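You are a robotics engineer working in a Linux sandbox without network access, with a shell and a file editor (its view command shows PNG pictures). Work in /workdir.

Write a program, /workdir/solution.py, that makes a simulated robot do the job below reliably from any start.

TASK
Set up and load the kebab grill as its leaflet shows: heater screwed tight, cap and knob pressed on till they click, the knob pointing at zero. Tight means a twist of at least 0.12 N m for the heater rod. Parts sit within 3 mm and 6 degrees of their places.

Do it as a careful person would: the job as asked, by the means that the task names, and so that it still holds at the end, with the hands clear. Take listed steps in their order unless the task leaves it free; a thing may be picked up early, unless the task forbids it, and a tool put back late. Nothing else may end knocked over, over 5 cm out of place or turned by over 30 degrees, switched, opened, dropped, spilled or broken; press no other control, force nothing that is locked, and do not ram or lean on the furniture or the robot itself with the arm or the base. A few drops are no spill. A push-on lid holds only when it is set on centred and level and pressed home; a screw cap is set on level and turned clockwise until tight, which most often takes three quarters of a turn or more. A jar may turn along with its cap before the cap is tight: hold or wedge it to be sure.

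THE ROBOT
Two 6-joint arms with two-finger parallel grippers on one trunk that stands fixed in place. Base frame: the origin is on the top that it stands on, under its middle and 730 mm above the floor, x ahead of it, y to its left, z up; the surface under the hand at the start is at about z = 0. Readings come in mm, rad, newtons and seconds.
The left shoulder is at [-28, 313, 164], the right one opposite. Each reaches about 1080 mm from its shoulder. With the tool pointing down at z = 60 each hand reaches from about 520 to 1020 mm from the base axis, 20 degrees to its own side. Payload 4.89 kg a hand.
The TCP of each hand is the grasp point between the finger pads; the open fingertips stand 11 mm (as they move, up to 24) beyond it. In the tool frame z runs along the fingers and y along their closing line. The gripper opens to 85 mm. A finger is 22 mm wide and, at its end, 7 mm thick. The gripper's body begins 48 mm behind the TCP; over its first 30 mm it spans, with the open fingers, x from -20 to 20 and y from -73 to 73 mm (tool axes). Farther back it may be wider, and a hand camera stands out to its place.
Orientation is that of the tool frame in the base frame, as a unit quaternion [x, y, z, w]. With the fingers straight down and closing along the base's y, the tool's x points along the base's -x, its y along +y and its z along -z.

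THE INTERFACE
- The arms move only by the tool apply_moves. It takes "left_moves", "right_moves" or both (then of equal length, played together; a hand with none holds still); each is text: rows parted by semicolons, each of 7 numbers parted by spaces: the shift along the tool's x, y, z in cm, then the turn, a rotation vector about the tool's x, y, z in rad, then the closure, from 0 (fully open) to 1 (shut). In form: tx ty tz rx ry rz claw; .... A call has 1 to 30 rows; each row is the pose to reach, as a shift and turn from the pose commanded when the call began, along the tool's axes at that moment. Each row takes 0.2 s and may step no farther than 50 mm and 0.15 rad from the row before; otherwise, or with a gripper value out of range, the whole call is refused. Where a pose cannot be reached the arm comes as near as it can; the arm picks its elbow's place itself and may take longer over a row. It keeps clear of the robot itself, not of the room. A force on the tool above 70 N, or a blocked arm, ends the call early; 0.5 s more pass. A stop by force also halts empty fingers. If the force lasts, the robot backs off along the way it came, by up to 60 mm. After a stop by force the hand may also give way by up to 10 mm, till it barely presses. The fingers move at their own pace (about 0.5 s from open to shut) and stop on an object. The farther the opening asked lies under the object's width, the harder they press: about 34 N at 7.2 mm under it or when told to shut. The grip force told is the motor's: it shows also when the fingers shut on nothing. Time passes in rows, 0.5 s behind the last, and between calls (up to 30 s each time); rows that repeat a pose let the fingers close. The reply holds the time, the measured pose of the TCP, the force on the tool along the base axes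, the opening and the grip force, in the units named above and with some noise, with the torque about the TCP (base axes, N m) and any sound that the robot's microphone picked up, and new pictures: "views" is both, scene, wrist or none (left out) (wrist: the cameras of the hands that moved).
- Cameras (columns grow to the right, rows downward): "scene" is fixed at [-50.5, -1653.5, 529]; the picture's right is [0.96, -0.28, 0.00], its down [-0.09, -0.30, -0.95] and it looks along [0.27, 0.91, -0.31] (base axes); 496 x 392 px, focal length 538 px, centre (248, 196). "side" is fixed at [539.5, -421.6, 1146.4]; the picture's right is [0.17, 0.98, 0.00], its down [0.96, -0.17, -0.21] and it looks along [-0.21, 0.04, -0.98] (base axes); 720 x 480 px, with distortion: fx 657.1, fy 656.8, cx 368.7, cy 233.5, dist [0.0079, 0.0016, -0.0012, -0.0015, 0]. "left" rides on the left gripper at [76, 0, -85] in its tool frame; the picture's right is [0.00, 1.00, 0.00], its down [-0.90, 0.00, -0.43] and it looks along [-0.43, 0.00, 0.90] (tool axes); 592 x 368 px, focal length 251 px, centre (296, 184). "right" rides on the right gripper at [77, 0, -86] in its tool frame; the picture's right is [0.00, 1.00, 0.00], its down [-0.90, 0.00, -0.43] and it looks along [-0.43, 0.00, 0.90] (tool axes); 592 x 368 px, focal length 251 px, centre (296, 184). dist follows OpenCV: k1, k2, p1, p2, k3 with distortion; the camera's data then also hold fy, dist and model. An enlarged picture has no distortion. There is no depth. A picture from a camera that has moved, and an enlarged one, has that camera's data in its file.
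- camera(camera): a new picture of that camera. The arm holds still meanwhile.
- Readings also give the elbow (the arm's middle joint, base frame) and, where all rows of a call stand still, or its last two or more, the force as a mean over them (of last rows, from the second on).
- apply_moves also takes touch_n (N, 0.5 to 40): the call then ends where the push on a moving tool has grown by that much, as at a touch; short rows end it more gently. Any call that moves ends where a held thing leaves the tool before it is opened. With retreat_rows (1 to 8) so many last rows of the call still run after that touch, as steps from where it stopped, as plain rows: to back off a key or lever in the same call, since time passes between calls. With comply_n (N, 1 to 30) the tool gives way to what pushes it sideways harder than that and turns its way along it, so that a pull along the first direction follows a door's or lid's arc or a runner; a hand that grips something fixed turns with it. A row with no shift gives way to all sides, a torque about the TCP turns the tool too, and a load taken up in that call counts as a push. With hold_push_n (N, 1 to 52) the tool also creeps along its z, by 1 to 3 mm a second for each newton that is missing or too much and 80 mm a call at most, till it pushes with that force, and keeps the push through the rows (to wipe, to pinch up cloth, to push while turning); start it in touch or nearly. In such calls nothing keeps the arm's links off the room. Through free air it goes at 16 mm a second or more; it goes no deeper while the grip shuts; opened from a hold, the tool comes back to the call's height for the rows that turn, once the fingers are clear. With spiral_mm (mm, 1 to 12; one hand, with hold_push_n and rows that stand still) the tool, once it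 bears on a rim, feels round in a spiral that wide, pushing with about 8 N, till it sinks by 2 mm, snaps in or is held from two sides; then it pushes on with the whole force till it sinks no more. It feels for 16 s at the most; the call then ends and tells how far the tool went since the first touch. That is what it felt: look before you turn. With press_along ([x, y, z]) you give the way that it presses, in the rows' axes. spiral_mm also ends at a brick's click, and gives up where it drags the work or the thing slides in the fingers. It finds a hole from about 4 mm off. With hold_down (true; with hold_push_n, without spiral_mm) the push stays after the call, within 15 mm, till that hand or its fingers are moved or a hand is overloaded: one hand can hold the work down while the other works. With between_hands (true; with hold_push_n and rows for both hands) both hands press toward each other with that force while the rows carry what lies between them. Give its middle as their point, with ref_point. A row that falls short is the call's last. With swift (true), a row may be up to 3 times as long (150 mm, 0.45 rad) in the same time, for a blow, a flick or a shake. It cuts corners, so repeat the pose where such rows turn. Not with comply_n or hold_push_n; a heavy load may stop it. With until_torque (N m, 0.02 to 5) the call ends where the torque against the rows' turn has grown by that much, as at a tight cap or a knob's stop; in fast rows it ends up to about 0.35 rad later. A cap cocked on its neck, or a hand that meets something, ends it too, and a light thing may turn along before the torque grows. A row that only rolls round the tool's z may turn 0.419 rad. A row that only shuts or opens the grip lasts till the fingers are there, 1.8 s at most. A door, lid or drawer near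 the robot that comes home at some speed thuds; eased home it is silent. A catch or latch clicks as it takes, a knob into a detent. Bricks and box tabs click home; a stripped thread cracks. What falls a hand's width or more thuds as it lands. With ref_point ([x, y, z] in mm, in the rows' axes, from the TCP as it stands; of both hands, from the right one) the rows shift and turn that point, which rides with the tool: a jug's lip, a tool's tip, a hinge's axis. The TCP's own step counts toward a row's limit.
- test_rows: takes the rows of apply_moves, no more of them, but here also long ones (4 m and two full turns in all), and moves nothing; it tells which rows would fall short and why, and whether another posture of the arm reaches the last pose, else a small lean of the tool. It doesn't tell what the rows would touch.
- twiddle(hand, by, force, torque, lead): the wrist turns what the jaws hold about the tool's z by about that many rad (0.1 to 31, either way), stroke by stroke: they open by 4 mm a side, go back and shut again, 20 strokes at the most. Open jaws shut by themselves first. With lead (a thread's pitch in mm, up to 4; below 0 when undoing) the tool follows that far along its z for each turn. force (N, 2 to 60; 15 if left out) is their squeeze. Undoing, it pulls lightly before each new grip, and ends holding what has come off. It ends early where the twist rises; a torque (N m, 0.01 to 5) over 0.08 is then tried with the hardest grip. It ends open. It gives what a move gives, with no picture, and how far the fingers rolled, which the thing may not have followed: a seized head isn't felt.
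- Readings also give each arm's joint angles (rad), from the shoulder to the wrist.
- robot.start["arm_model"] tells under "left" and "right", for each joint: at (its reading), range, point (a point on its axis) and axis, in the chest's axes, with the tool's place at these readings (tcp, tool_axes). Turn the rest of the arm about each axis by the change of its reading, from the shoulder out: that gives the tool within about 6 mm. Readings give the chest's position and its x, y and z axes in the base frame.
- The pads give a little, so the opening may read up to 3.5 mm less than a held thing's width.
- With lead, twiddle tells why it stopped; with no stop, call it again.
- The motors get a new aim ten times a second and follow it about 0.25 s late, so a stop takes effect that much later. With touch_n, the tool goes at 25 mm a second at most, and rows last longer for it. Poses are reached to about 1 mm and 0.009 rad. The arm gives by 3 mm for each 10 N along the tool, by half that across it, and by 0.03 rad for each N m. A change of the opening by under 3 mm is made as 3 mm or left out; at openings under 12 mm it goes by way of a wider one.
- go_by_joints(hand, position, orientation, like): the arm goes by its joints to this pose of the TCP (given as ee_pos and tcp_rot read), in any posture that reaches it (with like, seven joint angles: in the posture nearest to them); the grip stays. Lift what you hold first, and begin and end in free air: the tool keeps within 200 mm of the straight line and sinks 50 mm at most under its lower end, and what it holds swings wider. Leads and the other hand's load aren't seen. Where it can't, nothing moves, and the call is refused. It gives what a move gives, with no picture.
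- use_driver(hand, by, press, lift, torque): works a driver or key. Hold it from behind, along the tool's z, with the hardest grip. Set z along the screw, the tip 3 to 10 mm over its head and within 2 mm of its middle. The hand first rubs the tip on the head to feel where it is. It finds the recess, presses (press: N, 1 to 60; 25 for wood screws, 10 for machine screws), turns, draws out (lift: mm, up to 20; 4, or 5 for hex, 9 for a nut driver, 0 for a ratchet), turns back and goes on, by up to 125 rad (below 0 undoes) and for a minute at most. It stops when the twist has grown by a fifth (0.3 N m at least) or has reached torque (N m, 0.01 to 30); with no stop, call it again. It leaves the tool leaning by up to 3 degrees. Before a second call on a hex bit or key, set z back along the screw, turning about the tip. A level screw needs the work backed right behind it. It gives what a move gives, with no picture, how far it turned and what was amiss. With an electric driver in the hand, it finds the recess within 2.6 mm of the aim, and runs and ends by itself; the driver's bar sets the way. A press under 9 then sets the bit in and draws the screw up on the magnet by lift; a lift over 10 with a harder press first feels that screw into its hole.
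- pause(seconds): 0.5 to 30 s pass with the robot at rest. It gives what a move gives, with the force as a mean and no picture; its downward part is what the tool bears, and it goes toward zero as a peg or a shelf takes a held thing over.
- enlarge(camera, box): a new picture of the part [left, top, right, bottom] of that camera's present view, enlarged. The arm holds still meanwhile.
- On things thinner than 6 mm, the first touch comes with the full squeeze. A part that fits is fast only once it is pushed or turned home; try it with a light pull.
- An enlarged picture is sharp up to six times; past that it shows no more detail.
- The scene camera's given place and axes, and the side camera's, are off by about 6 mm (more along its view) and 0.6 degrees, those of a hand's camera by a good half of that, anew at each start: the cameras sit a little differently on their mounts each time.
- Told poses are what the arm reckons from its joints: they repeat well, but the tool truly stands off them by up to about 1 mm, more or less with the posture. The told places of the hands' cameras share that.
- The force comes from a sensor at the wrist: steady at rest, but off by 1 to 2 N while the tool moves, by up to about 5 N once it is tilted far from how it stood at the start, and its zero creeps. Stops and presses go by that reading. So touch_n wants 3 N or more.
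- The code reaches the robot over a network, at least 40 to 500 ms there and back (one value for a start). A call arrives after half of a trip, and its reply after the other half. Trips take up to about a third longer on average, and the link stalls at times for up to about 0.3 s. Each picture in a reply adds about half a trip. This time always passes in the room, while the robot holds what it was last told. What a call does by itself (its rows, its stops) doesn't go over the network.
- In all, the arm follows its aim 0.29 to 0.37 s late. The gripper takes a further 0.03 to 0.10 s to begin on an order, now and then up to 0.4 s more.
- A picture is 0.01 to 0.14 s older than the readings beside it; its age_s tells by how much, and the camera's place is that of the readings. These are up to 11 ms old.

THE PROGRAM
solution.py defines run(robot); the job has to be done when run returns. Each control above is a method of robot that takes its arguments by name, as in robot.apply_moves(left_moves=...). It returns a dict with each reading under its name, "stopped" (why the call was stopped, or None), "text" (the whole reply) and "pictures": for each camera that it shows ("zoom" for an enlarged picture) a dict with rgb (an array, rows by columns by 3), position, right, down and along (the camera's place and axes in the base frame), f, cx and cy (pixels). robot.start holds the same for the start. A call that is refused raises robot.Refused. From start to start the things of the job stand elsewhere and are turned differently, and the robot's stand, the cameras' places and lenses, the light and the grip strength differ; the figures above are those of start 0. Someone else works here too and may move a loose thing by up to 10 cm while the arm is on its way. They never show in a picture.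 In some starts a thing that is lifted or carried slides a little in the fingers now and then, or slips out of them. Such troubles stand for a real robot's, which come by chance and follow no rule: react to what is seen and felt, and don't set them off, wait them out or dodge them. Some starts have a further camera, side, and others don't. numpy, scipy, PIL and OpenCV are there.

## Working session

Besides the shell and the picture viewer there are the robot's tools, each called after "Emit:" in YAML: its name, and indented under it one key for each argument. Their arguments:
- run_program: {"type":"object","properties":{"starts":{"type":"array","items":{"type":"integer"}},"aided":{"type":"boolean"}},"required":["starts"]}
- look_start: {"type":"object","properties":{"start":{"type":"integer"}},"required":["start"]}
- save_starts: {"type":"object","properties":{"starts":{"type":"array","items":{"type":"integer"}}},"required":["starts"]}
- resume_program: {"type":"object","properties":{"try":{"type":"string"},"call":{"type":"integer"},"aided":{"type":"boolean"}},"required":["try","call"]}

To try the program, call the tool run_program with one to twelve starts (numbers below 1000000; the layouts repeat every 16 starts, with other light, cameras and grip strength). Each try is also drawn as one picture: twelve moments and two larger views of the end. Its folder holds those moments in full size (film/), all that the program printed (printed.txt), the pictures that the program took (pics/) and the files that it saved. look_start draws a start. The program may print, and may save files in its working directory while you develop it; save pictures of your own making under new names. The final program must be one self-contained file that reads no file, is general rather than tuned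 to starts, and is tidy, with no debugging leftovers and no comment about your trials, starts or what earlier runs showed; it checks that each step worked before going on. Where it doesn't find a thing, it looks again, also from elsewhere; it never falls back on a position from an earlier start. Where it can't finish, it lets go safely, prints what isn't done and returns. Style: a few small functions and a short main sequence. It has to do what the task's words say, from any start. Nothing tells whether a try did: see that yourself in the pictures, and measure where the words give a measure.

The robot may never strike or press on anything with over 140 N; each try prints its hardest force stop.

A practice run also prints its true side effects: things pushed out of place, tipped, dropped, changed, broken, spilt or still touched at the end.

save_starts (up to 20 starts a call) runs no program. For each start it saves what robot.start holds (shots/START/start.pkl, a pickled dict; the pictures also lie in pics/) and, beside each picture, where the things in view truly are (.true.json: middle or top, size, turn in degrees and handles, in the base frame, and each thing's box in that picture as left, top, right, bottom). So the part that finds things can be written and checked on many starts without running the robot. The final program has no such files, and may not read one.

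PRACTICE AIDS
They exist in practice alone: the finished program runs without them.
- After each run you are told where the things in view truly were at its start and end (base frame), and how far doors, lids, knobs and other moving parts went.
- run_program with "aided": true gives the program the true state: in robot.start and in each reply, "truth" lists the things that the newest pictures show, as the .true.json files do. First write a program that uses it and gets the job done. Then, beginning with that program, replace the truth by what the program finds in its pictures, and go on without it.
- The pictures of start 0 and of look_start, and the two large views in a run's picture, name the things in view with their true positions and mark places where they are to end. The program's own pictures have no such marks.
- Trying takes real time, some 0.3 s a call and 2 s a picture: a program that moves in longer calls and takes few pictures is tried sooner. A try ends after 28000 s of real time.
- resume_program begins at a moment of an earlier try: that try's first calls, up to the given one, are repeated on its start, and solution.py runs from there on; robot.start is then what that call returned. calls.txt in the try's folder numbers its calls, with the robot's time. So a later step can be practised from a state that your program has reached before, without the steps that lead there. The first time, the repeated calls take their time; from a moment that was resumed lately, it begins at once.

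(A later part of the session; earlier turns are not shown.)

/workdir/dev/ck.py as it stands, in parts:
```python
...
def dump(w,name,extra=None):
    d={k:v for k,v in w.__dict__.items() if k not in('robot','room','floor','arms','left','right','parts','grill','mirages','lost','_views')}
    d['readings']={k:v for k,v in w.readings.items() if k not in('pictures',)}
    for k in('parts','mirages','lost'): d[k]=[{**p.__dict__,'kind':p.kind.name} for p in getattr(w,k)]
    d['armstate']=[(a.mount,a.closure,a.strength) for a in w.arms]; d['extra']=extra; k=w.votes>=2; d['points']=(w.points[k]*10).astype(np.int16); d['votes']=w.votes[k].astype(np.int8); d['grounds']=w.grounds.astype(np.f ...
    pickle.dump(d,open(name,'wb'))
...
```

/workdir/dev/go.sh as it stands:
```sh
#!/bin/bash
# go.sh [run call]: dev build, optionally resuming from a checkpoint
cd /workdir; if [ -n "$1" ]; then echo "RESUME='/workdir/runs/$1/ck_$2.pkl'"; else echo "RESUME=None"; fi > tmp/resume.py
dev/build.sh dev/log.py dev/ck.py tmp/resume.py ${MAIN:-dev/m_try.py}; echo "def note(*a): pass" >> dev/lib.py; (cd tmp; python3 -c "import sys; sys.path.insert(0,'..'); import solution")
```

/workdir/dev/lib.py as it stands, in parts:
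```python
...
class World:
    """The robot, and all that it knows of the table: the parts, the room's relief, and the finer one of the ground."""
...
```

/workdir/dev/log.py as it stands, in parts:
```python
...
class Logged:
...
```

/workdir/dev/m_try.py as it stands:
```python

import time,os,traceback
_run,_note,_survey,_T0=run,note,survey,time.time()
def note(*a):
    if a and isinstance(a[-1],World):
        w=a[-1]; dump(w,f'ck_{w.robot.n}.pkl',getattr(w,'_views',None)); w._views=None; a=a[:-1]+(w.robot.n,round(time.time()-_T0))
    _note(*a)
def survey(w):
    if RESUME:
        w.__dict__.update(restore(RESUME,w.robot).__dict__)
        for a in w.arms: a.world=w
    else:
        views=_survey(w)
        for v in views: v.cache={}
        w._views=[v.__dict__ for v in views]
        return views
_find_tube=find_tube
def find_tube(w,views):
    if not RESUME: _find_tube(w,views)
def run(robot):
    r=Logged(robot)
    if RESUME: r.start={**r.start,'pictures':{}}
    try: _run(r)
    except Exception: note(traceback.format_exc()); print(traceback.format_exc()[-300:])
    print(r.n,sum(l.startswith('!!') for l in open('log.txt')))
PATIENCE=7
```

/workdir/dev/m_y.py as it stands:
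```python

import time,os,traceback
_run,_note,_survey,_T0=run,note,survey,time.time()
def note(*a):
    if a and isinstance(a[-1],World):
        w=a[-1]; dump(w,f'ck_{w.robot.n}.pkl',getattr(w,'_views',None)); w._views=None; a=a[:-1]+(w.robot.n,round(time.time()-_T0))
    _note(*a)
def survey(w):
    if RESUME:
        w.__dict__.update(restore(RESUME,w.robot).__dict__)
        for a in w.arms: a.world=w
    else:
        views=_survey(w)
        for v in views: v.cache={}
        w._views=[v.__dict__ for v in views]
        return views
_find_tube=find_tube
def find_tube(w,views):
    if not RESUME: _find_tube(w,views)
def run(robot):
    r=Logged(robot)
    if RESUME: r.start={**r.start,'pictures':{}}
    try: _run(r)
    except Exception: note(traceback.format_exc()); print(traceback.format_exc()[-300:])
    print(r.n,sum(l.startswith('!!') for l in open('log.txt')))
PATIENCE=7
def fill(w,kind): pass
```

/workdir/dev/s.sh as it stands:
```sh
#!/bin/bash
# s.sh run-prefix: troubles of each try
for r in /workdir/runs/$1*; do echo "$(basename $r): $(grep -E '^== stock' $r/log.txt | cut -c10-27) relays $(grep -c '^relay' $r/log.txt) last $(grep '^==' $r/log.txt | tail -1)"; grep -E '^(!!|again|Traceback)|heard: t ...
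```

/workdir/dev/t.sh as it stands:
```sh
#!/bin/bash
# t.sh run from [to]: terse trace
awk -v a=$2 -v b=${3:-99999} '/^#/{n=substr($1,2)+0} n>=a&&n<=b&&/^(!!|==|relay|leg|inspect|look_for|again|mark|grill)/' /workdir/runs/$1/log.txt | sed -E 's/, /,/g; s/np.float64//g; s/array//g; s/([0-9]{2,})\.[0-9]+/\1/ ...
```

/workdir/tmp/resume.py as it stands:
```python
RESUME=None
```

Emit:
run_program:
  starts: [128,140,129,133,136,141]

```text
start 128: the program ran to its end; ended at 2373 s after 1124 calls; force stops 0; side effects: none; picture: runs/049_start128/film.png
truly, at the start (base frame, mm): grill base middle [333.0, -430.0, 38.0], turned -92.0 degrees; drip cup middle [240.0, -243.0, 19.0], turned 90.0 degrees; lamb skewer middle [145.0, -753.0, 17.0], turned 135.0 degrees; drip cup middle [481.0, 47.0, 9.0], turned 11.0 degrees; lamb skewer middle [357.0, -692.0, 16.0], turned -149.0 degrees; drip cup middle [41.0, -205.0, 9.0], turned 142.0 degrees; lamb skewer middle [225.0, -494.0, 35.0], turned -116.0 degrees; drip cup middle [320.0, -188.0, 19.0], turned -97.0 degrees; lamb skewer middle [254.0, -531.0, 40.0], turned 6.0 degrees; drip cup middle [240.0, -100.0, 19.0], turned 90.0 degrees; lamb skewer middle [168.0, -674.0, 22.0], turned 126.0 degrees; drip cup middle [316.0, -101.0, 19.0], turned 90.0 degrees; lamb skewer middle [473.0, -596.0, 15.0], turned -34.0 degrees; drip cup middle [155.0, -206.0, 9.0], turned 5.0 degrees; lamb skewer middle [143.0, -564.0, 15.0], turned 25.0 degrees; drip cup middle [218.0, -24.0, 19.0], turned -119.0 degrees
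truly, at the end (base frame, mm): grill base middle [333.0, -430.0, 38.0], turned -92.0 degrees; drip cup middle [433.0, -462.0, 59.0], turned 31.0 degrees; lamb skewer middle [400.0, -367.0, 139.0], turned 13.0 degrees; drip cup middle [296.0, -456.0, 59.0], turned -47.0 degrees; lamb skewer middle [337.0, -494.0, 139.0], turned 13.0 degrees; drip cup middle [340.0, -362.0, 59.0], turned -128.0 degrees; lamb skewer middle [343.0, -364.0, 139.0], turned 116.0 degrees; drip cup middle [435.0, -405.0, 59.0], turned 177.0 degrees; lamb skewer middle [298.0, -453.0, 139.0], turned -144.0 degrees; drip cup middle [335.0, -498.0, 59.0], turned 166.0 degrees; lamb skewer middle [301.0, -397.0, 139.0], turned -9.0 degrees; drip cup middle [396.0, -364.0, 59.0], turned -47.0 degrees; lamb skewer middle [428.0, -459.0, 139.0], turned -68.0 degrees; drip cup middle [392.0, -501.0, 59.0], turned 149.0 degrees; lamb skewer middle [389.0, -504.0, 139.0], turned 147.0 degrees; drip cup middle [298.0, -401.0, 59.0], turned -51.0 degrees
The grill is set up and loaded.
1124 3

start 140: the program ran to its end; ended at 2901 s after 1236 calls; force stops 0; side effects: none; picture: runs/049_start140/film.png
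truly, at the start (base frame, mm): grill base middle [342.0, 5.0, 38.0], turned -90.0 degrees; drip cup middle [268.0, 370.0, 19.0], turned -60.0 degrees; lamb skewer middle [100.0, -240.0, 15.0], turned 115.0 degrees; drip cup middle [313.0, 175.0, 19.0], turned 90.0 degrees; lamb skewer middle [382.0, -269.0, 15.0], turned 20.0 degrees; drip cup middle [237.0, 246.0, 19.0], turned 90.0 degrees; lamb skewer middle [352.0, -434.0, 15.0], turned -80.0 degrees; drip cup middle [74.0, 103.0, 9.0], turned -130.0 degrees; lamb skewer middle [162.0, -260.0, 15.0], turned 141.0 degrees; drip cup middle [156.0, 281.0, 9.0], turned 143.0 degrees; lamb skewer middle [392.0, -205.0, 15.0], turned -161.0 degrees; drip cup middle [620.0, 307.0, 9.0], turned -179.0 degrees; lamb skewer middle [171.0, -181.0, 20.0], turned -68.0 degrees; drip cup middle [47.0, 257.0, 9.0], turned -154.0 degrees; lamb skewer middle [467.0, -83.0, 15.0], turned -28.0 degrees; drip cup middle [471.0, 472.0, 9.0], turned -10.0 degrees
truly, at the end (base frame, mm): grill base middle [327.0, -22.0, 38.0], turned -71.0 degrees; drip cup middle [353.0, -85.0, 59.0], turned -129.0 degrees; lamb skewer middle [288.0, -5.0, 139.0], turned 43.0 degrees; drip cup middle [431.0, -16.0, 59.0], turned 45.0 degrees; lamb skewer middle [360.0, 67.0, 139.0], turned 73.0 degrees; drip cup middle [406.0, -66.0, 59.0], turned 20.0 degrees; lamb skewer middle [356.0, -87.0, 139.0], turned 42.0 degrees; drip cup middle [302.0, -60.0, 59.0], turned 124.0 degrees; lamb skewer middle [404.0, -63.0, 139.0], turned -173.0 degrees; drip cup middle [414.0, 37.0, 59.0], turned -152.0 degrees; lamb skewer middle [305.0, -58.0, 139.0], turned 93.0 degrees; drip cup middle [362.0, 62.0, 59.0], turned 64.0 degrees; lamb skewer middle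 [415.0, 34.0, 139.0], turned 78.0 degrees; drip cup middle [283.0, -7.0, 59.0], turned -119.0 degrees; lamb skewer middle [431.0, -12.0, 139.0], turned 112.0 degrees; drip cup middle [308.0, 44.0, 59.0], turned -155.0 degrees
The grill is set up and loaded.
1236 3

start 129: the program ran to its end; ended at 130 s after 64 calls; force stops 0; side effects: none; picture: runs/049_start129/film.png
truly, at the start (base frame, mm): grill base middle [356.0, 7.0, 38.0], turned -90.0 degrees; drip cup middle [245.0, 162.0, 19.0], turned 90.0 degrees; lamb skewer middle [167.0, -260.0, 15.0], turned -24.0 degrees; drip cup middle [321.0, 163.0, 19.0], turned 90.0 degrees; lamb skewer middle [212.0, -437.0, 15.0], turned -59.0 degrees; drip cup middle [339.0, 379.0, 19.0], turned -158.0 degrees; lamb skewer middle [401.0, -158.0, 15.0], turned -39.0 degrees; drip cup middle [347.0, 485.0, 9.0], turned 110.0 degrees; lamb skewer middle [415.0, -388.0, 15.0], turned 141.0 degrees; drip cup middle [244.0, 305.0, 19.0], turned 90.0 degrees; lamb skewer middle [173.0, -8.0, 15.0], turned 149.0 degrees; drip cup middle [330.0, 236.0, 19.0], turned -86.0 degrees; lamb skewer middle [467.0, -197.0, 15.0], turned -48.0 degrees; drip cup middle [218.0, 400.0, 19.0], turned -134.0 degrees; lamb skewer middle [163.0, -121.0, 15.0], turned -53.0 degrees; drip cup middle [111.0, 289.0, 9.0], turned -179.0 degrees
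truly, at the end (base frame, mm): grill base middle [356.0, 7.0, 38.0], turned -90.0 degrees; drip cup middle [245.0, 162.0, 19.0], turned 90.0 degrees; lamb skewer middle [167.0, -260.0, 15.0], turned -24.0 degrees; drip cup middle [321.0, 163.0, 19.0], turned 90.0 degrees; lamb skewer middle [212.0, -437.0, 15.0], turned -59.0 degrees; drip cup middle [339.0, 379.0, 19.0], turned -158.0 degrees; lamb skewer middle [401.0, -158.0, 15.0], turned -39.0 degrees; drip cup middle [347.0, 485.0, 9.0], turned 110.0 degrees; lamb skewer middle [415.0, -388.0, 15.0], turned 141.0 degrees; drip cup middle [244.0, 305.0, 19.0], turned 90.0 degrees; lamb skewer middle [173.0, -8.0, 15.0], turned 149.0 degrees; drip cup middle [330.0, 236.0, 19.0], turned -86.0 degrees; lamb skewer middle [467.0, -197.0, 15.0], turned -48.0 degrees; drip cup middle [218.0, 400.0, 19.0], turned -134.0 degrees; lamb skewer middle [163.0, -121.0, 15.0], turned -53.0 degrees; drip cup middle [111.0, 289.0, 9.0], turned -179.0 degrees
Stopped: the left arm was held up: None.
Not in place: 1 x heater, 1 x tube, 1 x cap, 8 x cup, 8 x skewer, 1 x knob.
64 0

start 133: the program ran to its end; ended at 2493 s after 1051 calls; force stops 0; side effects: none; picture: runs/049_start133/film.png
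truly, at the start (base frame, mm): grill base middle [336.0, -399.0, 38.0], turned -89.0 degrees; drip cup middle [237.0, -225.0, 19.0], turned 90.0 degrees; lamb skewer middle [401.0, -579.0, 15.0], turned 82.0 degrees; drip cup middle [528.0, -88.0, 9.0], turned 102.0 degrees; lamb skewer middle [308.0, -605.0, 31.0], turned -107.0 degrees; drip cup middle [237.0, -154.0, 19.0], turned 90.0 degrees; lamb skewer middle [389.0, -650.0, 16.0], turned -55.0 degrees; drip cup middle [109.0, -307.0, 9.0], turned -160.0 degrees; lamb skewer middle [207.0, -717.0, 25.0], turned -179.0 degrees; drip cup middle [306.0, -27.0, 19.0], turned 41.0 degrees; lamb skewer middle [165.0, -542.0, 15.0], turned -22.0 degrees; drip cup middle [138.0, -210.0, 9.0], turned 97.0 degrees; lamb skewer middle [276.0, -724.0, 51.0], turned 138.0 degrees; drip cup middle [15.0, -115.0, 9.0], turned 107.0 degrees; lamb skewer middle [223.0, -529.0, 23.0], turned -35.0 degrees; drip cup middle [420.0, 70.0, 9.0], turned -75.0 degrees
truly, at the end (base frame, mm): grill base middle [337.0, -400.0, 38.0], turned -90.0 degrees; drip cup middle [438.0, -427.0, 59.0], turned -90.0 degrees; lamb skewer middle [436.0, -424.0, 139.0], turned 150.0 degrees; drip cup middle [397.0, -331.0, 59.0], turned -44.0 degrees; lamb skewer middle [400.0, -334.0, 139.0], turned 109.0 degrees; drip cup middle [437.0, -371.0, 59.0], turned 61.0 degrees; lamb skewer middle [336.0, -332.0, 139.0], turned 15.0 degrees; drip cup middle [301.0, -372.0, 59.0], turned -105.0 degrees; lamb skewer middle [304.0, -369.0, 139.0], turned 45.0 degrees; drip cup middle [342.0, -468.0, 59.0], turned 90.0 degrees; lamb skewer middle [394.0, -465.0, 139.0], turned 149.0 degrees; drip cup middle [399.0, -468.0, 59.0], turned -111.0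 degrees; lamb skewer middle [345.0, -471.0, 139.0], turned -1.0 degrees; drip cup middle [341.0, -331.0, 59.0], turned -106.0 degrees; lamb skewer middle [435.0, -367.0, 139.0], turned 174.0 degrees; drip cup middle [301.0, -429.0, 59.0], turned -27.0 degrees
The grill is set up and loaded.
1051 2

start 136: the program ran to its end; ended at 2550 s after 1099 calls; force stops 0; side effects: none; picture: runs/049_start136/film.png
truly, at the start (base frame, mm): grill base middle [292.0, -445.0, 38.0], turned -90.0 degrees; drip cup middle [103.0, -239.0, 9.0], turned 168.0 degrees; lamb skewer middle [389.0, -619.0, 15.0], turned 105.0 degrees; drip cup middle [277.0, -281.0, 19.0], turned 131.0 degrees; lamb skewer middle [322.0, -673.0, 21.0], turned 94.0 degrees; drip cup middle [180.0, -184.0, 19.0], turned 87.0 degrees; lamb skewer middle [122.0, -681.0, 15.0], turned 160.0 degrees; drip cup middle [263.0, -204.0, 19.0], turned 90.0 degrees; lamb skewer middle [318.0, -609.0, 21.0], turned -90.0 degrees; drip cup middle [47.0, -129.0, 9.0], turned -80.0 degrees; lamb skewer middle [351.0, -770.0, 15.0], turned -10.0 degrees; drip cup middle [262.0, -78.0, 19.0], turned 152.0 degrees; lamb skewer middle [228.0, -773.0, 42.0], turned 145.0 degrees; drip cup middle [187.0, -61.0, 19.0], turned 90.0 degrees; lamb skewer middle [104.0, -539.0, 15.0], turned 81.0 degrees; drip cup middle [367.0, 36.0, 9.0], turned -140.0 degrees
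truly, at the end (base frame, mm): grill base middle [310.0, -421.0, 38.0], turned -111.0 degrees; drip cup middle [342.0, -507.0, 59.0], turned 43.0 degrees; lamb skewer middle [338.0, -357.0, 139.0], turned 9.0 degrees; drip cup middle [414.0, -430.0, 59.0], turned 84.0 degrees; lamb skewer middle [344.0, -510.0, 139.0], turned 158.0 degrees; drip cup middle [390.0, -379.0, 59.0], turned 99.0 degrees; lamb skewer middle [414.0, -428.0, 139.0], turned 24.0 degrees; drip cup middle [394.0, -483.0, 59.0], turned -105.0 degrees; lamb skewer middle [391.0, -377.0, 139.0], turned -99.0 degrees; drip cup middle [287.0, -382.0, 59.0], turned 7.0 degrees; lamb skewer middle [290.0, -483.0, 139.0], turned -6.0 degrees; drip cup middle [338.0, -359.0, 59.0], turned 44.0 degrees; lamb skewer middle [285.0, -385.0, 139.0], turned -27.0 degrees; drip cup middle [289.0, -487.0, 59.0], turned 38.0 degrees; lamb skewer middle [393.0, -483.0, 139.0], turned 123.0 degrees; drip cup middle [266.0, -435.0, 59.0], turned 51.0 degrees
Stopped: no way to move the skewer.
Not in place: 1 x skewer, 1 x knob.
1099 8

start 141: the program ran to its end; ended at 2294 s after 1074 calls; force stops 0; side effects: none; picture: runs/049_start141/film.png
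truly, at the start (base frame, mm): grill base middle [357.0, -391.0, 38.0], turned -89.0 degrees; drip cup middle [105.0, -84.0, 9.0], turned -33.0 degrees; lamb skewer middle [384.0, -603.0, 15.0], turned -177.0 degrees; drip cup middle [313.0, -225.0, 19.0], turned 90.0 degrees; lamb skewer middle [375.0, -810.0, 18.0], turned 144.0 degrees; drip cup middle [291.0, -153.0, 19.0], turned -91.0 degrees; lamb skewer middle [410.0, -705.0, 17.0], turned -61.0 degrees; drip cup middle [274.0, -68.0, 19.0], turned 71.0 degrees; lamb skewer middle [434.0, -575.0, 15.0], turned 32.0 degrees; drip cup middle [101.0, 5.0, 9.0], turned -110.0 degrees; lamb skewer middle [172.0, -462.0, 15.0], turned -6.0 degrees; drip cup middle [167.0, -324.0, 9.0], turned -81.0 degrees; lamb skewer middle [195.0, -646.0, 15.0], turned -19.0 degrees; drip cup middle [67.0, -260.0, 9.0], turned 157.0 degrees; lamb skewer middle [301.0, -622.0, 32.0], turned 142.0 degrees; drip cup middle [431.0, 62.0, 9.0], turned -125.0 degrees
truly, at the end (base frame, mm): grill base middle [357.0, -389.0, 38.0], turned -91.0 degrees; drip cup middle [362.0, -321.0, 59.0], turned -158.0 degrees; lamb skewer middle [459.0, -366.0, 139.0], turned 86.0 degrees; drip cup middle [458.0, -419.0, 59.0], turned -90.0 degrees; lamb skewer middle [359.0, -454.0, 139.0], turned -78.0 degrees; drip cup middle [418.0, -458.0, 59.0], turned 35.0 degrees; lamb skewer middle [418.0, -454.0, 139.0], turned 59.0 degrees; drip cup middle [418.0, -322.0, 59.0], turned -10.0 degrees; lamb skewer middle [417.0, -325.0, 139.0], turned 0.0 degrees; drip cup middle [321.0, -361.0, 59.0], turned 28.0 degrees; lamb skewer middle [323.0, -421.0, 139.0], turned 66.0 degrees; drip cup middle [458.0, -362.0, 59.0], turned -80.0 degrees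; lamb skewer middle [365.0, -324.0, 139.0], turned 15.0 degrees; drip cup middle [360.0, -458.0, 59.0], turned -33.0 degrees; lamb skewer middle [459.0, -415.0, 139.0], turned 116.0 degrees; drip cup middle [321.0, -418.0, 59.0], turned -120.0 degrees
The grill is set up and loaded.
1074 4
```

```bash
cd /workdir; dev/s.sh 049; grep -v "enlarge\|pause\|camera" runs/049_start129/log.txt | tail -22 | cut -c1-330
```

```text
049_start128: [1, 1, 1, 8, 1, 7] relays 11 last == knob 0 1121 2334
4x again: cup does not go down;519 cup does not go down;545 cup is not in hand;again: cup does not go down;#704 THUD;704 skewer is not in hand;

049_start129:  relays 0 last 

049_start133: [1, 1, 1, 8, 1, 8] relays 8 last == knob 0 1048 2347
3x again: tube or its seat does not show;192 tube or its seat does not show;322 fingers met something beside cup;

049_start136: [1, 1, 1, 8, 1, 7] relays 9 last == skewer 1 1096 2253
969 a skewer is not where it was seen;997 no way to move skewer;1007 no way to move skewer;1023 no way to move skewer;1039 no way to move skewer;1062 fingers met something beside skewer;1079 no way to move skewer;1096 no way to move skewer;

049_start140: [1, 1, 1, 8, 1, 8] relays 13 last == knob 0 1233 2646
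380 no way to move cup;437 cup is not in hand;1044 a skewer is not where it was seen;

049_start141: [1, 1, 1, 8, 1, 8] relays 6 last == knob 0 1071 2160
again: cup does not go down;481 cup is not in hand;657 no way to move skewer;#821 THUD;821 right HELD held thing left tool;#955 THUD;955 right HELD held thing left tool;

#13 apply_moves left  rows=23 last=[46.35 18.04 -8.36 0.00 0.00 -0.00 0.00] t=26.7 p=[-65.0, 289.7, 656.8] q=[1.5, -0.4, 0.9, 0.5, 1.57, 1.5] F=[-0.4, -0.6, 0.0] M=[0.08, -0.07, 0.01] o=85.2 g=0.1 | 
#14 apply_moves right  rows=23 last=[10.50 52.68 14.39 -0.20 0.55 1.56 0.00] t=32.1 p=[394.4, 243.7, 431.2] q=[0.77, 0.43, 0.96, 1.58, 1.09, 2.41] F=[0.0, 0.8, 0.3] M=[-0.13, -0.01, 0.04] o=85.2 g=0.1 | 
#19 apply_moves right  rows=5 last=[-0.04 6.99 0.05 0.00 0.00 0.00 0.00] t=36.9 p=[462.8, 244.9, 415.6] q=[0.7, 0.55, 0.81, 1.51, 1.07, 2.34] F=[-0.2, 1.0, 0.8] M=[-0.21, -0.02, 0.07] o=85.2 g=0.2 | 
#24 apply_moves right  rows=10 last=[-13.94 -17.60 -7.54 -0.22 -0.22 -0.06 0.00] t=42.7 p=[295.8, 82.4, 456.1] q=[0.81, 0.0, 1.35, 1.54, 1.4, 2.39] F=[0.3, 1.0, 0.7] M=[-0.16, 0.06, 0.01] o=85.2 g=0.0 | 
#29 apply_moves right  rows=5 last=[0.04 6.90 -0.13 -0.00 0.00 0.00 0.00] t=47.4 p=[364.5, 83.1, 457.8] q=[0.72, 0.09, 1.25, 1.51, 1.38, 2.3] F=[-0.3, 0.7, 0.5] M=[-0.14, -0.03, 0.0] o=85.2 g=0.1 | 
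#34 apply_moves right  rows=30 last=[-14.91 0.09 -3.80 -0.78 0.00 3.04 0.00] t=57.2 p=[364.4, -70.6, 456.9] q=[0.67, 0.05, 1.21, 1.1, 1.77, -0.89] F=[-0.4, -0.4, 0.3] M=[0.07, -0.04, 0.01] o=85.2 g=0.0 | 
#39 apply_moves right  rows=5 last=[0.04 6.95 -0.03 0.00 0.00 0.00 0.00] t=62.0 p=[295.2, -70.7, 457.5] q=[0.76, -0.05, 1.31, 1.09, 1.75, -0.79] F=[-0.1, -0.8, 0.4] M=[0.13, -0.01, -0.01] o=85.2 g=0.1 | 
#44 apply_moves right  rows=12 last=[25.23 -6.93 6.32 -0.01 0.01 -0.00 0.00] t=68.2 p=[364.1, -331.3, 458.5] q=[0.05, -0.38, 1.59, 1.2, 1.82, -1.52] F=[-0.5, -0.5, 0.6] M=[0.12, -0.03, 0.02] o=85.2 g=0.1 | 
#49 apply_moves right  rows=5 last=[-0.05 6.91 0.11 0.00 -0.00 0.00 0.00] t=73.0 p=[294.5, -330.7, 456.8] q=[0.07, -0.52, 1.67, 1.13, 1.83, -1.5] F=[-0.8, -0.7, 0.3] M=[0.12, -0.09, 0.01] o=85.2 g=0.0 | 
#54 apply_moves left  rows=4 last=[0.00 0.00 -10.00 0.00 0.00 0.00 0.00] t=107.5 p=[-65.6, 289.0, 738.9] q=[1.5, 0.01, 0.02, 0.04, 1.57, 1.5] F=[-0.2, 0.1, -0.2] M=[-0.02, -0.03, 0.01] o=85.2 g=0.1 | left hand out of reach, approached as far as the arm can: row 4 (row 4: joint 3 at its end (1 is at the shoulder); short by 19.0 m
#55 apply_moves left  rows=1 last=[0.00 0.00 0.00 0.00 0.00 0.00 1.00] t=109.1 p=[-64.6, 289.0, 738.3] q=[1.5, 0.01, 0.03, 0.04, 1.57, 1.5] F=[-0.7, -0.3, 0.0] M=[0.04, -0.09, 0.02] o=0.0 g=34.3 | 
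strength 34.3
#56 apply_moves left  rows=1 last=[0.00 0.00 0.00 0.00 0.00 0.00 0.00] t=110.7 p=[-64.7, 288.9, 738.3] q=[1.5, 0.01, 0.03, 0.04, 1.57, 1.5] F=[-0.6, -0.2, -0.1] M=[0.02, -0.07, 0.02] o=85.2 g=0.0 | 
#57 apply_moves right  rows=4 last=[2.53 0.03 -9.68 -0.00 -0.00 -0.00 0.00] t=112.3 p=[295.1, -331.0, 557.2] q=[0.07, -0.4, 1.32, 0.9, 1.82, -1.5] F=[-0.4, -0.6, 0.8] M=[0.13, -0.06, 0.01] o=85.2 g=0.0 | 
#58 apply_moves right  rows=1 last=[0.00 0.00 0.00 0.00 0.00 0.00 1.00] t=113.9 p=[295.1, -331.0, 556.9] q=[0.07, -0.4, 1.32, 0.9, 1.83, -1.5] F=[-0.6, -0.5, 0.6] M=[0.12, -0.08, 0.01] o=0.0 g=33.7 | 
strength 33.7
#59 apply_moves right  rows=1 last=[0.00 0.00 0.00 0.00 0.00 0.00 0.00] t=115.5 p=[295.1, -331.0, 556.9] q=[0.07, -0.4, 1.32, 0.9, 1.83, -1.5] F=[-0.6, -0.6, 0.5] M=[0.12, -0.07, 0.01] o=85.2 g=0.1 | 
#60 apply_moves left  rows=8 last=[-8.50 -13.12 2.88 -0.04 -0.05 0.06 0.00] t=118.1 p=[20.3, 157.4, 710.0] q=[1.25, -0.01, 0.39, 0.37, 1.62, 1.19] F=[-1.1, 0.0, 0.5] M=[-0.02, -0.15, 0.0] o=85.2 g=0.0 | 
#61 apply_moves left  rows=6 last=[-3.82 -8.26 4.57 -0.11 0.10 -0.41 0.00] t=120.1 p=[55.8, 73.9, 663.2] q=[1.18, 0.1, 0.47, 0.42, 1.56, 1.53] F=[-0.5, 0.6, 0.2] M=[-0.13, -0.05, -0.01] o=85.2 g=0.0 | 
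#62 apply_moves left  rows=8 last=[12.51 -7.51 8.03 0.14 -0.04 0.35 0.00] t=122.2 p=[-30.1, -21.6, 584.8] q=[1.47, 0.05, 0.86, 0.9, 1.57, 1.5] F=[0.0, 0.6, 0.6] M=[-0.07, 0.01, 0.02] o=85.2 g=0.1 | left hand out of reach, approached as far as the arm can: row 7 (row 7: the arm would meet the robot's body; short by 6.0 mm and 0.0
#63 apply_moves left  rows=14 last=[-7.15 20.18 2.66 -1.12 0.17 -0.79 0.00] t=126.0 p=[35.2, 181.8, 560.0] q=[1.01, 0.01, 1.11, 0.02, 1.51, 1.89] F=[0.3, 1.6, -0.2] M=[-0.1, 0.08, 0.1] o=85.2 g=0.0 | 
#64 apply_moves left  rows=14 last=[-2.64 15.08 8.65 1.13 -0.19 0.82 0.00] t=129.6 p=[-64.5, 290.1, 657.1] q=[1.5, -0.4, 0.9, 0.5, 1.57, 1.5] F=[-0.3, -0.6, 0.1] M=[0.09, -0.07, 0.01] o=85.2 g=0.0 | 
```

```bash
cd /workdir; W=2500 dev/t.sh 049_start136 930 1100; cat dev/why.py; sed -n 1,187p src/10_base.py
```

```text
i sk [597,0,14] [-0.8,-0.5,0] 0.3;leg 3.2 left [-0.6,0,-0.7] 30;== sk 1 959 2074;i sk [365,-944,14] [0,1,0] 0;!! 969 a sk is not where it was seen;== sk 1 969 2089;grill 0.4 [-1.3,1,0] 0.5;look_for sk [357,-835,0] [];look_for sk [400,-872,0] [];look_for sk [230,-872,0] [(([  25.,-784.,  15.]),([ 1.  ,0, 0]),(0.3))];i sk [22,-784,14] [1,0,0] 0.5;INF;!! 997 no way to move the sk;== sk 1 997 2118;grill 0.4 [-1.7,1,0] 0.6;i sk [22,-784,14] [1,0,0] 0.5;INF;!! 1007 no way to move the sk;== sk 1 1007 2132;grill 0.4 [0.2,0,0] 0;i sk [21,-784,14] [1,0,0] 0.4;INF;!! 1023 no way to move the sk;== sk 1 1023 2151;grill 0.4 [0.1,-0.1,0] 0.1;i sk [21,-784,14] [1,-0.1,0] 0.4;INF;!! 1039 no way to move the sk;== sk 1 1039 2171;grill 0.4 [0,-0.3,0] 0;i sk [22,-784,14] [1,0,0] 0.5;leg 20 right [-0.6,0,-0.7] 30;!! 1062 the fingers met something beside the sk;== sk 1 1062 2206;grill 0.4 [0,-0.1,0] 0;i sk [20,-784,14] [1,0,0] 0.4;INF;!! 1079 no way to move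 the sk;== sk 1 1079 2230;grill 0.5 [0.2,-0.1,0] 0;i sk [21,-784,14] [1,-0.1,0] 0.4;INF;!! 1096 no way to move the sk;== sk 1 1096 2253;

from data import *
def why(w,part,holds=slice(None),T=None,top=RISE,arms=None,n=4):
    hs=holds if isinstance(holds,list) else HANDLING[part.kind].holds[holds]; g=grips_of(hs); g_styles=np.vstack([h.styles() for h in hs]); T=part.T if T is None else T
    for arm in arms or w.arms:
        tools=g.tools(T); rises=np.r_[0,10,np.linspace(20,top,int(top/35)+1)]
        reach=shift(np.outer(fingertip(g.widths)-fingertip(g.openings),Z))
        q=joints_for(arm.side,raised(tools,rises[:,None,None])@reach[:,None])
        low,high=arm.yaw_range(arm.yaw_towards(w.grill.middle),w.solids())
        down=(tools[...,2,2]<0.1)&(np.abs(tools[...,2,1])<0.55)
        ik=down&(np.abs(np.diff(q,axis=0)).max((0,3))<0.5); yaw=ik&(low<q[0,...,0])&(q[0,...,0]<high)
        print(arm.side,'down',down.sum(),'ik',ik.sum(),'yaw',yaw.sum(),f([low,high],2))
        srcs={'self':lambda p:np.full(p.shape[:-1],1e3),'table':lambda p:p[...,2].copy(),'floor':w.floor.distance,'room':w.room.distance,
              'other':lambda p:cylinder_distance(p,arm.other.cylinders(arm.other.resting())),'mast':lambda p:cylinder_distance(p,MAST)}
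        for i,p in enumerate(w.parts):
            if norm(p.middle-at(T))<500: srcs[f'{p.kind.name}{i}'+('*' if p is part else '')]=(lambda s:lambda x:cylinder_distance(x,s))(p.solids())
        rows=[]
        S,K=np.nonzero(yaw); D=w.obstacles(arm); c=[arm.gaps(q[:,s,k],D,g.openings[s])[0].min() for s,k in zip(S,K)]
        for s,k in [(S[i],K[i]) for i in np.argsort(c)[::-1][:n]]:
            r={name:arm.gaps(q[:,s,k],d,g.openings[s])[0] for name,d in srcs.items()}
            bad={name:(round(float(v.min()),1),int(v.min(0).argmin())) for name,v in r.items() if v.min()<1.5 and (name=='self' or v.min()<r['self'].min())}
            rows.append((min(v.min() for v in r.values()),f(axis_of(tools[s,k]),2),f(g_styles[s,:5]*[1,57.3,1,1,1]),bad))
        for r in sorted(rows,key=lambda r:-r[0])[:n]: print('   ',round(r[0],1),*r[1:])
def floormap(w,c,half=200,sc=2):
    g=grid(np.arange(half,-half,-1/sc),np.arange(half,-half,-1/sc)); P=np.c_[g+c[:2],np.zeros(len(g))]; n=2*half*sc
    h=ndimage.map_coordinates(w.ground,((P[:,:2]-w.CORNER)/4).T,order=0).reshape(n,n); r=w.room.height(P).reshape(n,n)
    im=cv2.applyColorMap(np.uint8(np.clip((np.nan_to_num(h)+5)*4,0,255)),cv2.COLORMAP_TURBO)[...,::-1].copy(); im[np.isnan(h)]=60
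    im[r>0]=(im[r>0]*0.5+np.minimum(r[r>0],250)[:,None]*[0.5,0,0.5]).astype(np.uint8)
    for p in w.parts:
        for s in p.solids():
            a,b=[tuple(((half-(x[:2]-c[:2]))*sc)[::-1].astype(int).tolist()) for x in (s[:3],s[3:6])]
            if p.upright: cv2.circle(im,a,int(s[6]*sc),(255,255,255),1)
            else:
                d=unit(np.cross(s[3:6]-s[:3],Z))*s[6]
                cv2.polylines(im,[np.array([((half-(x[:2]-c[:2]))*sc)[::-1] for x in (s[:3]+d,s[3:6]+d,s[3:6]-d,s[:3]-d)]).astype(np.int32)],True,(255,255,255),1)
    return im
def near(w,c): return min(w.parts[1:],key=lambda p:norm((p.middle-np.r_[c,0][:3])[:2]))
"""Sets up and loads the kebab grill: heater, glass tube, cap, drip cups, skewers, knob.

Lengths are in mm, angles in rad, and a pose is a 4 x 4 matrix (or a stack of them) in the base frame.
"""
from contextlib import contextmanager, suppress
from dataclasses import dataclass, replace
from functools import lru_cache
from itertools import product

import cv2
import numpy as np
from scipy import ndimage
from scipy.optimize import least_squares
from scipy.spatial.transform import Rotation

cv2.setNumThreads(1)
X, Y, Z = np.eye(3)
rad, norm, inv = np.radians, np.linalg.norm, np.linalg.inv
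rng = np.random.default_rng(0)


class Trouble(Exception):
    """A step did not work, but may be tried again."""


# ---------------------------------------------------------------- geometry

def pose(axes=np.eye(3), place=(0, 0, 0)):
    axes, place = np.asarray(axes, float), np.asarray(place, float)
    T = np.zeros(np.broadcast_shapes(axes.shape[:-2], place.shape[:-1]) + (4, 4))
    T[..., :3, :3], T[..., :3, 3], T[..., 3, 3] = axes, place, 1
    return T


def shift(offset):
    return pose(place=offset)


def turn(axis, angle=1.0):
    vector = np.asarray(angle, float)[..., None] * axis
    return pose(Rotation.from_rotvec(vector.reshape(-1, 3)).as_matrix().reshape(vector.shape + (3,)))


def at(T):
    return T[..., :3, 3]


def axis_of(T):
    return T[..., :3, 2]


def apply(T, points):
    return points @ np.swapaxes(T[..., :3, :3], -1, -2) + T[..., None, :3, 3]


def dot(a, b):
    return (a * b).sum(-1)


def unit(v):
    return v / (norm(v, axis=-1, keepdims=True) + 1e-9)


def pointing(axis, place=(0, 0, 0), towards=(0.0007, 0.0011, 1)):
    """The pose whose z is the given axis and whose x is nearest to `towards`."""
    z = unit(np.asarray(axis, float))
    y = unit(np.cross(z, towards))
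    return pose(np.stack([np.cross(y, z), y, z], -1), place)


def rotvec(T):
    return Rotation.from_matrix(T[..., :3, :3]).as_rotvec()


def grid(*ranges):
    return np.stack(np.meshgrid(*ranges, indexing='ij'), -1).reshape(-1, len(ranges))


def circle(n):
    return np.arange(n) * 2 * np.pi / n


def ring(n):
    """Level unit vectors all round."""
    return np.c_[np.cos(circle(n)), np.sin(circle(n)), np.zeros(n)]


def cylinder(start, end, radius):
    return np.r_[start, end, radius]


def cylinder_distance(points, cylinders):
    """Distance from each point to the nearest of the solid cylinders."""
    start, end, radius = cylinders[:, :3], cylinders[:, 3:6], cylinders[:, 6]
    middle, axis, half = (start + end) / 2, unit(end - start), norm(end - start, axis=1) / 2
    along = points @ axis.T - dot(middle, axis)
    squared = dot(points, points)[..., None] - 2 * points @ middle.T + dot(middle, middle) - along ** 2
    a, r = np.abs(along) - half, np.sqrt(np.maximum(squared, 0)) - radius
    return np.where((a > 0) & (r > 0), np.sqrt(a * a + r * r), np.maximum(a, r)).min(-1)


# ---------------------------------------------------------------- the robot's body

MIRROR = {'right': np.array([1, 1, 1]), 'left': np.array([1, -1, 1])}
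SHOULDER = np.array([60, -420, 164.0])
UPPER, FORE, SIDEWAYS, WRIST, TOOL = 425, 392, 134, 100, 242
LIMITS = np.array([[-2.9, 2.9], [-1.6, 1.9], [0.25, 2.8], [-1.1, 4.7], [0.2, 2.9], [-2.9, 2.9]])
MAST = np.array([cylinder((12, 0, 0), (12, 0, 100), 48), cylinder((75, 0, 105), (-85, 0, 105), 32),
                 cylinder((14, 0, 110), (-180, 0, 860), 22), cylinder((-170, -130, 860), (-170, 130, 860), 90)])
FEET = np.array([cylinder(SHOULDER * m * (1, 1, 0), SHOULDER * m - 76 * Z, 102) for m in MIRROR.values()])
CAMERA = pose([[0, -0.903, -0.43], [1, 0, 0], [0, -0.43, 0.903]], (77, 0, -86))
DOWN = turn(Y, np.pi)


def skeleton(side, q):
    """The arm's links as (start, end, radius), from the foot to the flange, and the tool's pose."""
    yaw, lean, bend, pitch, tilt, roll = np.moveaxis(np.asarray(q, float)[..., None], -2, 0)
    ahead = np.cos(yaw) * X + np.sin(yaw) * Y
    side_way = np.cross(Z, ahead)

    def leaning(angle):
        return np.sin(angle) * ahead + np.cos(angle) * Z

    base = SHOULDER + 0 * ahead
    elbow = base + UPPER * leaning(lean)
    wrist = elbow + FORE * leaning(lean + bend)
    link = leaning(lean + bend - pitch + np.pi / 2)
    z = side_way * np.cos(tilt) - leaning(lean + bend - pitch) * np.sin(tilt)
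    x = -link * np.cos(roll) - np.cross(z, link) * np.sin(roll)
    knee = wrist + SIDEWAYS * side_way
    head = knee + WRIST * link
    links = [(base - 164 * Z, base + 10 * Z, 70), (base + 50 * side_way, base + 150 * side_way, 66),
             (base + 138 * side_way, elbow + 138 * side_way, 54), (elbow + 150 * side_way, elbow + 10 * side_way, 68),
             (elbow + 7 * side_way, wrist + 7 * side_way, 48), (wrist - 20 * side_way, knee, 48),
             (knee - 22 * link, head, 48), (head - 22 * z, head + 85 * z, 46)]
    m = MIRROR[side]
    tool = pose(np.stack([x * m, np.cross(z * m, x * m), z * m], -1), (head + TOOL * z) * m)
    return [(a * m, b * m, r) for a, b, r in links], tool


def joints_for(side, T):
    """Joint angles that put the tool at these poses, in the arm's usual posture; NaN where there are none."""
    m = MIRROR[side]
    x, z = T[..., :3, 0] * m, axis_of(T) * m
    head = at(T) * m - TOOL * z - SHOULDER
    with np.errstate(invalid='ignore', divide='ignore'):
        yaw = np.arctan2(head[..., 1], head[..., 0]) - np.arcsin(SIDEWAYS / np.hypot(head[..., 0], head[..., 1]))
        ahead = np.cos(yaw)[..., None] * X + np.sin(yaw)[..., None] * Y
        link = unit(np.cross(z, np.cross(Z, ahead)))
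        out, up = dot(head - WRIST * link, ahead), dot(head - WRIST * link, Z)
        bend = np.arccos((out ** 2 + up ** 2 - UPPER ** 2 - FORE ** 2) / (2 * UPPER * FORE))
        lean = np.arctan2(out, up) - np.arctan2(FORE * np.sin(bend), UPPER + FORE * np.cos(bend))
        q = np.stack([yaw, lean, bend, lean + bend - np.arctan2(-link[..., 2], dot(link, ahead)),
                      np.arccos(dot(z, np.cross(Z, ahead))), np.arctan2(-dot(x, np.cross(z, link)), -dot(x, link))], -1)
    q = (q - LIMITS.mean(1) + np.pi) % (2 * np.pi) - np.pi + LIMITS.mean(1)
    return np.where(((q >= LIMITS[:, 0]) & (q <= LIMITS[:, 1])).all(-1, keepdims=True), q, np.nan)


def fingertip(opening):
    """How far the fingertips stand beyond the TCP."""
    return 24 - 13 * (np.minimum(opening, 85) / 85) ** 2.5


def hand_spheres(opening):
    """Spheres (x, y, z, radius) that cover the gripper and its camera, in the tool's frame."""
    y, tip = opening / 2, fingertip(opening)
    outer = np.array([0, 53 + 11 * opening / 85, -62 - 24 * opening / 85, 16])
    finger = [(x, y + 3.3, tip - z, 3.5) for x in (-7.5, 0, 7.5) for z in (3.5, 11, 19, 28)]
    finger += [(x, y + 8, tip - z, 5.5) for x in (-3, 3) for z in (11, 20, 29)]
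    finger += [(x, y + out, tip - z, 12) for x in (-6, 6) for out, z in ((10, 43), (22, 50))]
    finger += [outer, (outer + (0, y + 22, tip - 50, 20)) / 2, (0, 15 + y / 3, -62, 21), (0, 27, -85, 21)]
    body = [(0, 0, -122, 44), (-44, 0, -94, 22), (-44, 0, -110, 22), (81, 0, -100, 24), (55, 0, -118, 12)]
    return np.vstack([finger, np.multiply(finger, (1, -1, 1, 1)), body])


def link_spheres(links):
    """Spheres along the moving links: their centres, radii and link numbers."""
    spheres = [(a + (b - a) * t, r, k) for k, ((a, b, r), n) in enumerate(zip(links, (0, 3, 8, 3, 9, 4, 3, 4)))
               for t in np.linspace(0, 1, n)]
    centres, radii, numbers = zip(*spheres)
    return np.stack(centres, -2), np.array(radii, float), np.array(numbers)


def segment_distance(points, start, end):
    span = (end - start)[..., None, :]
    offset = points - start[..., None, :]
    return norm(offset - np.clip(dot(offset, span) / dot(span, span), 0, 1)[..., None] * span, axis=-1)
```

```bash
cd /workdir; cat dev/m_y.py | tail -12; cat dev/ck.py; head -30 runs/049_start129/log.txt | cut -c1-260; cat > dev/m_z.py <<'E'

import traceback
def run(robot):
    r=Logged(robot); w=World(r)
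    try: survey(w)
    except Exception: note(traceback.format_exc()); print(traceback.format_exc()[-500:])
    dump(w,f'ck_{r.n}.pkl',None)
E
MAIN=dev/m_z.py dev/go.sh
```

```text
        return views
_find_tube=find_tube
def find_tube(w,views):
    if not RESUME: _find_tube(w,views)
def run(robot):
    r=Logged(robot)
    if RESUME: r.start={**r.start,'pictures':{}}
    try: _run(r)
    except Exception: note(traceback.format_exc()); print(traceback.format_exc()[-300:])
    print(r.n,sum(l.startswith('!!') for l in open('log.txt')))
PATIENCE=7
def fill(w,kind): pass
import pickle
KINDS={k.name:k for k in [GRILL,*STOCK]}
def dump(w,name,extra=None):
    d={k:v for k,v in w.__dict__.items() if k not in('robot','room','floor','arms','left','right','parts','grill','mirages','lost','_views')}
    d['readings']={k:v for k,v in w.readings.items() if k not in('pictures',)}
    for k in('parts','mirages','lost'): d[k]=[{**p.__dict__,'kind':p.kind.name} for p in getattr(w,k)]
    d['armstate']=[(a.mount,a.closure,a.strength) for a in w.arms]; d['extra']=extra; k=w.votes>=2; d['points']=(w.points[k]*10).astype(np.int16); d['votes']=w.votes[k].astype(np.int8); d['grounds']=w.grounds.astype(np.float16); d.pop('ground',None)
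    pickle.dump(d,open(name,'wb'))
def restore(name,robot=None):
    d=pickle.load(open(name,'rb')); w=World.__new__(World); w.__dict__.update(d); w.robot=robot
    w.points=w.points/(10. if w.points.dtype==np.int16 else 1.); w.votes=w.votes.astype(float); w.grounds=np.float32(d['grounds'] if 'grounds' in d else [d['ground'],d['ground']*np.nan,d['ground']*np.nan])
    w.left,w.right=w.arms=[Arm(w,'left'),Arm(w,'right')]
    for a,(m,c,*s) in zip(w.arms,d['armstate']): a.mount,a.closure,a.strength=m,c,(s or [50])[0]
    w.searches=d.get('searches',0); w.clicked=d.get('clicked',False)
    for k in('parts','mirages','lost'): setattr(w,k,[Part(**{**p,'kind':KINDS[p['kind']]}) if isinstance(p,dict) else Part(KINDS[p[0]],*p[1:]) for p in d.get(k,[])])
    w.grill=w.parts[0]
    if 'sill' not in d: w.fence_in()
    if robot: w.readings.update(robot.start)
    w.map_room(); return w
#1 apply_moves left  rows=4 last=[0.00 0.00 -10.00 0.00 0.00 0.00 0.00] t=1.6 p=[617.1, 2.9, 396.8] q=[0.45, 0.5, 0.81, 1.31, 1.57, 0.45] F=[-0.5, -0.2, -0.5] M=[0.0, -0.05, 0.0] o=85.2 g=0.0 | 
#2 apply_moves left  rows=1 last=[0.00 0.00 0.00 0.00 0.00 0.00 1.00] t=3.2 p=[616.9, 3.1, 397.8] q=[0.45, 0.5, 0.8, 1.3, 1.57, 0.45] F=[-0.7, -0.6, -0.7] M=[0.07, -0.11, 0.03] o=0.0 g=28.7 | 
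strength 28.7
#3 apply_moves left  rows=1 last=[0.00 0.00 0.00 0.00 0.00 0.00 0.00] t=4.9 p=[616.9, 3.0, 397.7] q=[0.45, 0.5, 0.8, 1.31, 1.57, 0.45] F=[-0.5, -0.5, -0.6] M=[0.05, -0.08, 0.03] o=85.2 g=0.2 | 
#4 apply_moves right  rows=4 last=[0.00 0.00 -10.00 0.00 0.00 0.00 0.00] t=6.5 p=[652.6, -281.7, 372.5] q=[0.01, 0.25, 1.23, 1.48, 1.57, 0.01] F=[-0.2, -0.1, -0.1] M=[0.02, -0.02, -0.01] o=85.2 g=0.1 | 
#5 apply_moves right  rows=1 last=[0.00 0.00 0.00 0.00 0.00 0.00 1.00] t=8.1 p=[652.6, -281.7, 372.3] q=[0.01, 0.25, 1.23, 1.48, 1.57, 0.01] F=[-0.4, 0.0, 0.2] M=[0.0, -0.05, -0.01] o=0.0 g=35.4 | 
strength 35.4
#6 apply_moves right  rows=1 last=[0.00 0.00 0.00 0.00 0.00 0.00 0.00] t=9.7 p=[652.6, -281.6, 372.2] q=[0.01, 0.25, 1.23, 1.48, 1.57, 0.01] F=[0.0, -0.2, 0.4] M=[0.04, 0.0, -0.02] o=85.2 g=0.1 | 
#7 apply_moves left  rows=12 last=[21.86 10.53 -17.68 0.00 -0.00 0.00 0.00] t=12.9 p=[398.6, 108.0, 573.7] q=[0.45, 0.05, 0.9, 0.95, 1.57, 0.45] F=[-0.1, -0.3, -0.2] M=[0.04, -0.04, 0.0] o=85.2 g=0.0 | 
#8 apply_moves right  rows=11 last=[15.34 -0.13 -20.23 -0.00 -0.00 -0.00 0.00] t=16.0 p=[499.6, -283.1, 574.7] q=[0.01, 0.05, 0.9, 0.95, 1.57, 0.01] F=[-0.6, 0.1, 0.4] M=[-0.03, -0.06, -0.02] o=85.2 g=0.1 | 
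#9 pause  {'seconds': 0.5} | 
#10 camera left  | 
#11 pause  {'seconds': 0.5} | 
#12 camera right  | 
#13 apply_moves left  rows=23 last=[46.35 18.04 -8.36 0.00 0.00 -0.00 0.00] t=26.7 p=[-65.0, 289.7, 656.8] q=[1.5, -0.4, 0.9, 0.5, 1.57, 1.5] F=[-0.4, -0.6, 0.0] M=[0.08, -0.07, 0.01] o=85.2 g=0.1 | 
#14 apply_moves right  rows=23 last=[10.50 52.68 14.39 -0.20 0.55 1.56 0.00] t=32.1 p=[394.4, 243.7, 431.2] q=[0.77, 0.43, 0.96, 1.58, 1.09, 2.41] F=[0.0, 0.8, 0.3] M=[-0.13, -0.01, 0.04] o=85.2 g=0.1 | 
#15 pause  {'seconds': 0.5} | 
#16 camera right  | 
#17 pause  {'seconds': 0.5} | 
#18 enlarge right {'box': [133, 24, 490, 245]} | 
#19 apply_moves right  rows=5 last=[-0.04 6.99 0.05 0.00 0.00 0.00 0.00] t=36.9 p=[462.8, 244.9, 415.6] q=[0.7, 0.55, 0.81, 1.51, 1.07, 2.34] F=[-0.2, 1.0, 0.8] M=[-0.21, -0.02, 0.07] o=85.2 g=0.2 | 
#20 pause  {'seconds': 0.5} | 
#21 camera right  | 
#22 pause  {'seconds': 0.5} | 
#23 enlarge right {'box': [102, 24, 459, 246]} | 
#24 apply_moves right  rows=10 last=[-13.94 -17.60 -7.54 -0.22 -0.22 -0.06 0.00] t=42.7 p=[295.8, 82.4, 456.1] q=[0.81, 0.0, 1.35, 1.54, 1.4, 2.39] F=[0.3, 1.0, 0.7] M=[-0.16, 0.06, 0.01] o=85.2 g=0.0 | 
#25 pause  {'seconds': 0.5} | 
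#26 camera right  | 
#27 pause  {'seconds': 0.5} | 
#28 enlarge right {'box': [133, 24, 490, 246]} | 
```

Emit:
run_program:
  starts: [129]

```text
start 129: the program ran to its end; ended at 177 s after 86 calls; force stops 0; side effects: none; picture: runs/050_start129/film.png
truly, at the start (base frame, mm): grill base middle [356.0, 7.0, 38.0], turned -90.0 degrees; drip cup middle [245.0, 162.0, 19.0], turned 90.0 degrees; lamb skewer middle [167.0, -260.0, 15.0], turned -24.0 degrees; drip cup middle [321.0, 163.0, 19.0], turned 90.0 degrees; lamb skewer middle [212.0, -437.0, 15.0], turned -59.0 degrees; drip cup middle [339.0, 379.0, 19.0], turned -158.0 degrees; lamb skewer middle [401.0, -158.0, 15.0], turned -39.0 degrees; drip cup middle [347.0, 485.0, 9.0], turned 110.0 degrees; lamb skewer middle [415.0, -388.0, 15.0], turned 141.0 degrees; drip cup middle [244.0, 305.0, 19.0], turned 90.0 degrees; lamb skewer middle [173.0, -8.0, 15.0], turned 149.0 degrees; drip cup middle [330.0, 236.0, 19.0], turned -86.0 degrees; lamb skewer middle [467.0, -197.0, 15.0], turned -48.0 degrees; drip cup middle [218.0, 400.0, 19.0], turned -134.0 degrees; lamb skewer middle [163.0, -121.0, 15.0], turned -53.0 degrees; drip cup middle [111.0, 289.0, 9.0], turned -179.0 degrees
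truly, at the end (base frame, mm): grill base middle [356.0, 7.0, 38.0], turned -90.0 degrees; drip cup middle [245.0, 162.0, 19.0], turned 90.0 degrees; lamb skewer middle [167.0, -260.0, 15.0], turned -24.0 degrees; drip cup middle [321.0, 163.0, 19.0], turned 90.0 degrees; lamb skewer middle [212.0, -437.0, 15.0], turned -59.0 degrees; drip cup middle [339.0, 379.0, 19.0], turned -158.0 degrees; lamb skewer middle [401.0, -158.0, 15.0], turned -39.0 degrees; drip cup middle [347.0, 485.0, 9.0], turned 110.0 degrees; lamb skewer middle [415.0, -388.0, 15.0], turned 141.0 degrees; drip cup middle [244.0, 305.0, 19.0], turned 90.0 degrees; lamb skewer middle [173.0, -8.0, 15.0], turned 149.0 degrees; drip cup middle [330.0, 236.0, 19.0], turned -86.0 degrees; lamb skewer middle [467.0, -197.0, 15.0], turned -48.0 degrees; drip cup middle [218.0, 400.0, 19.0], turned -134.0 degrees; lamb skewer middle [163.0, -121.0, 15.0], turned -53.0 degrees; drip cup middle [111.0, 289.0, 9.0], turned -179.0 degrees
```

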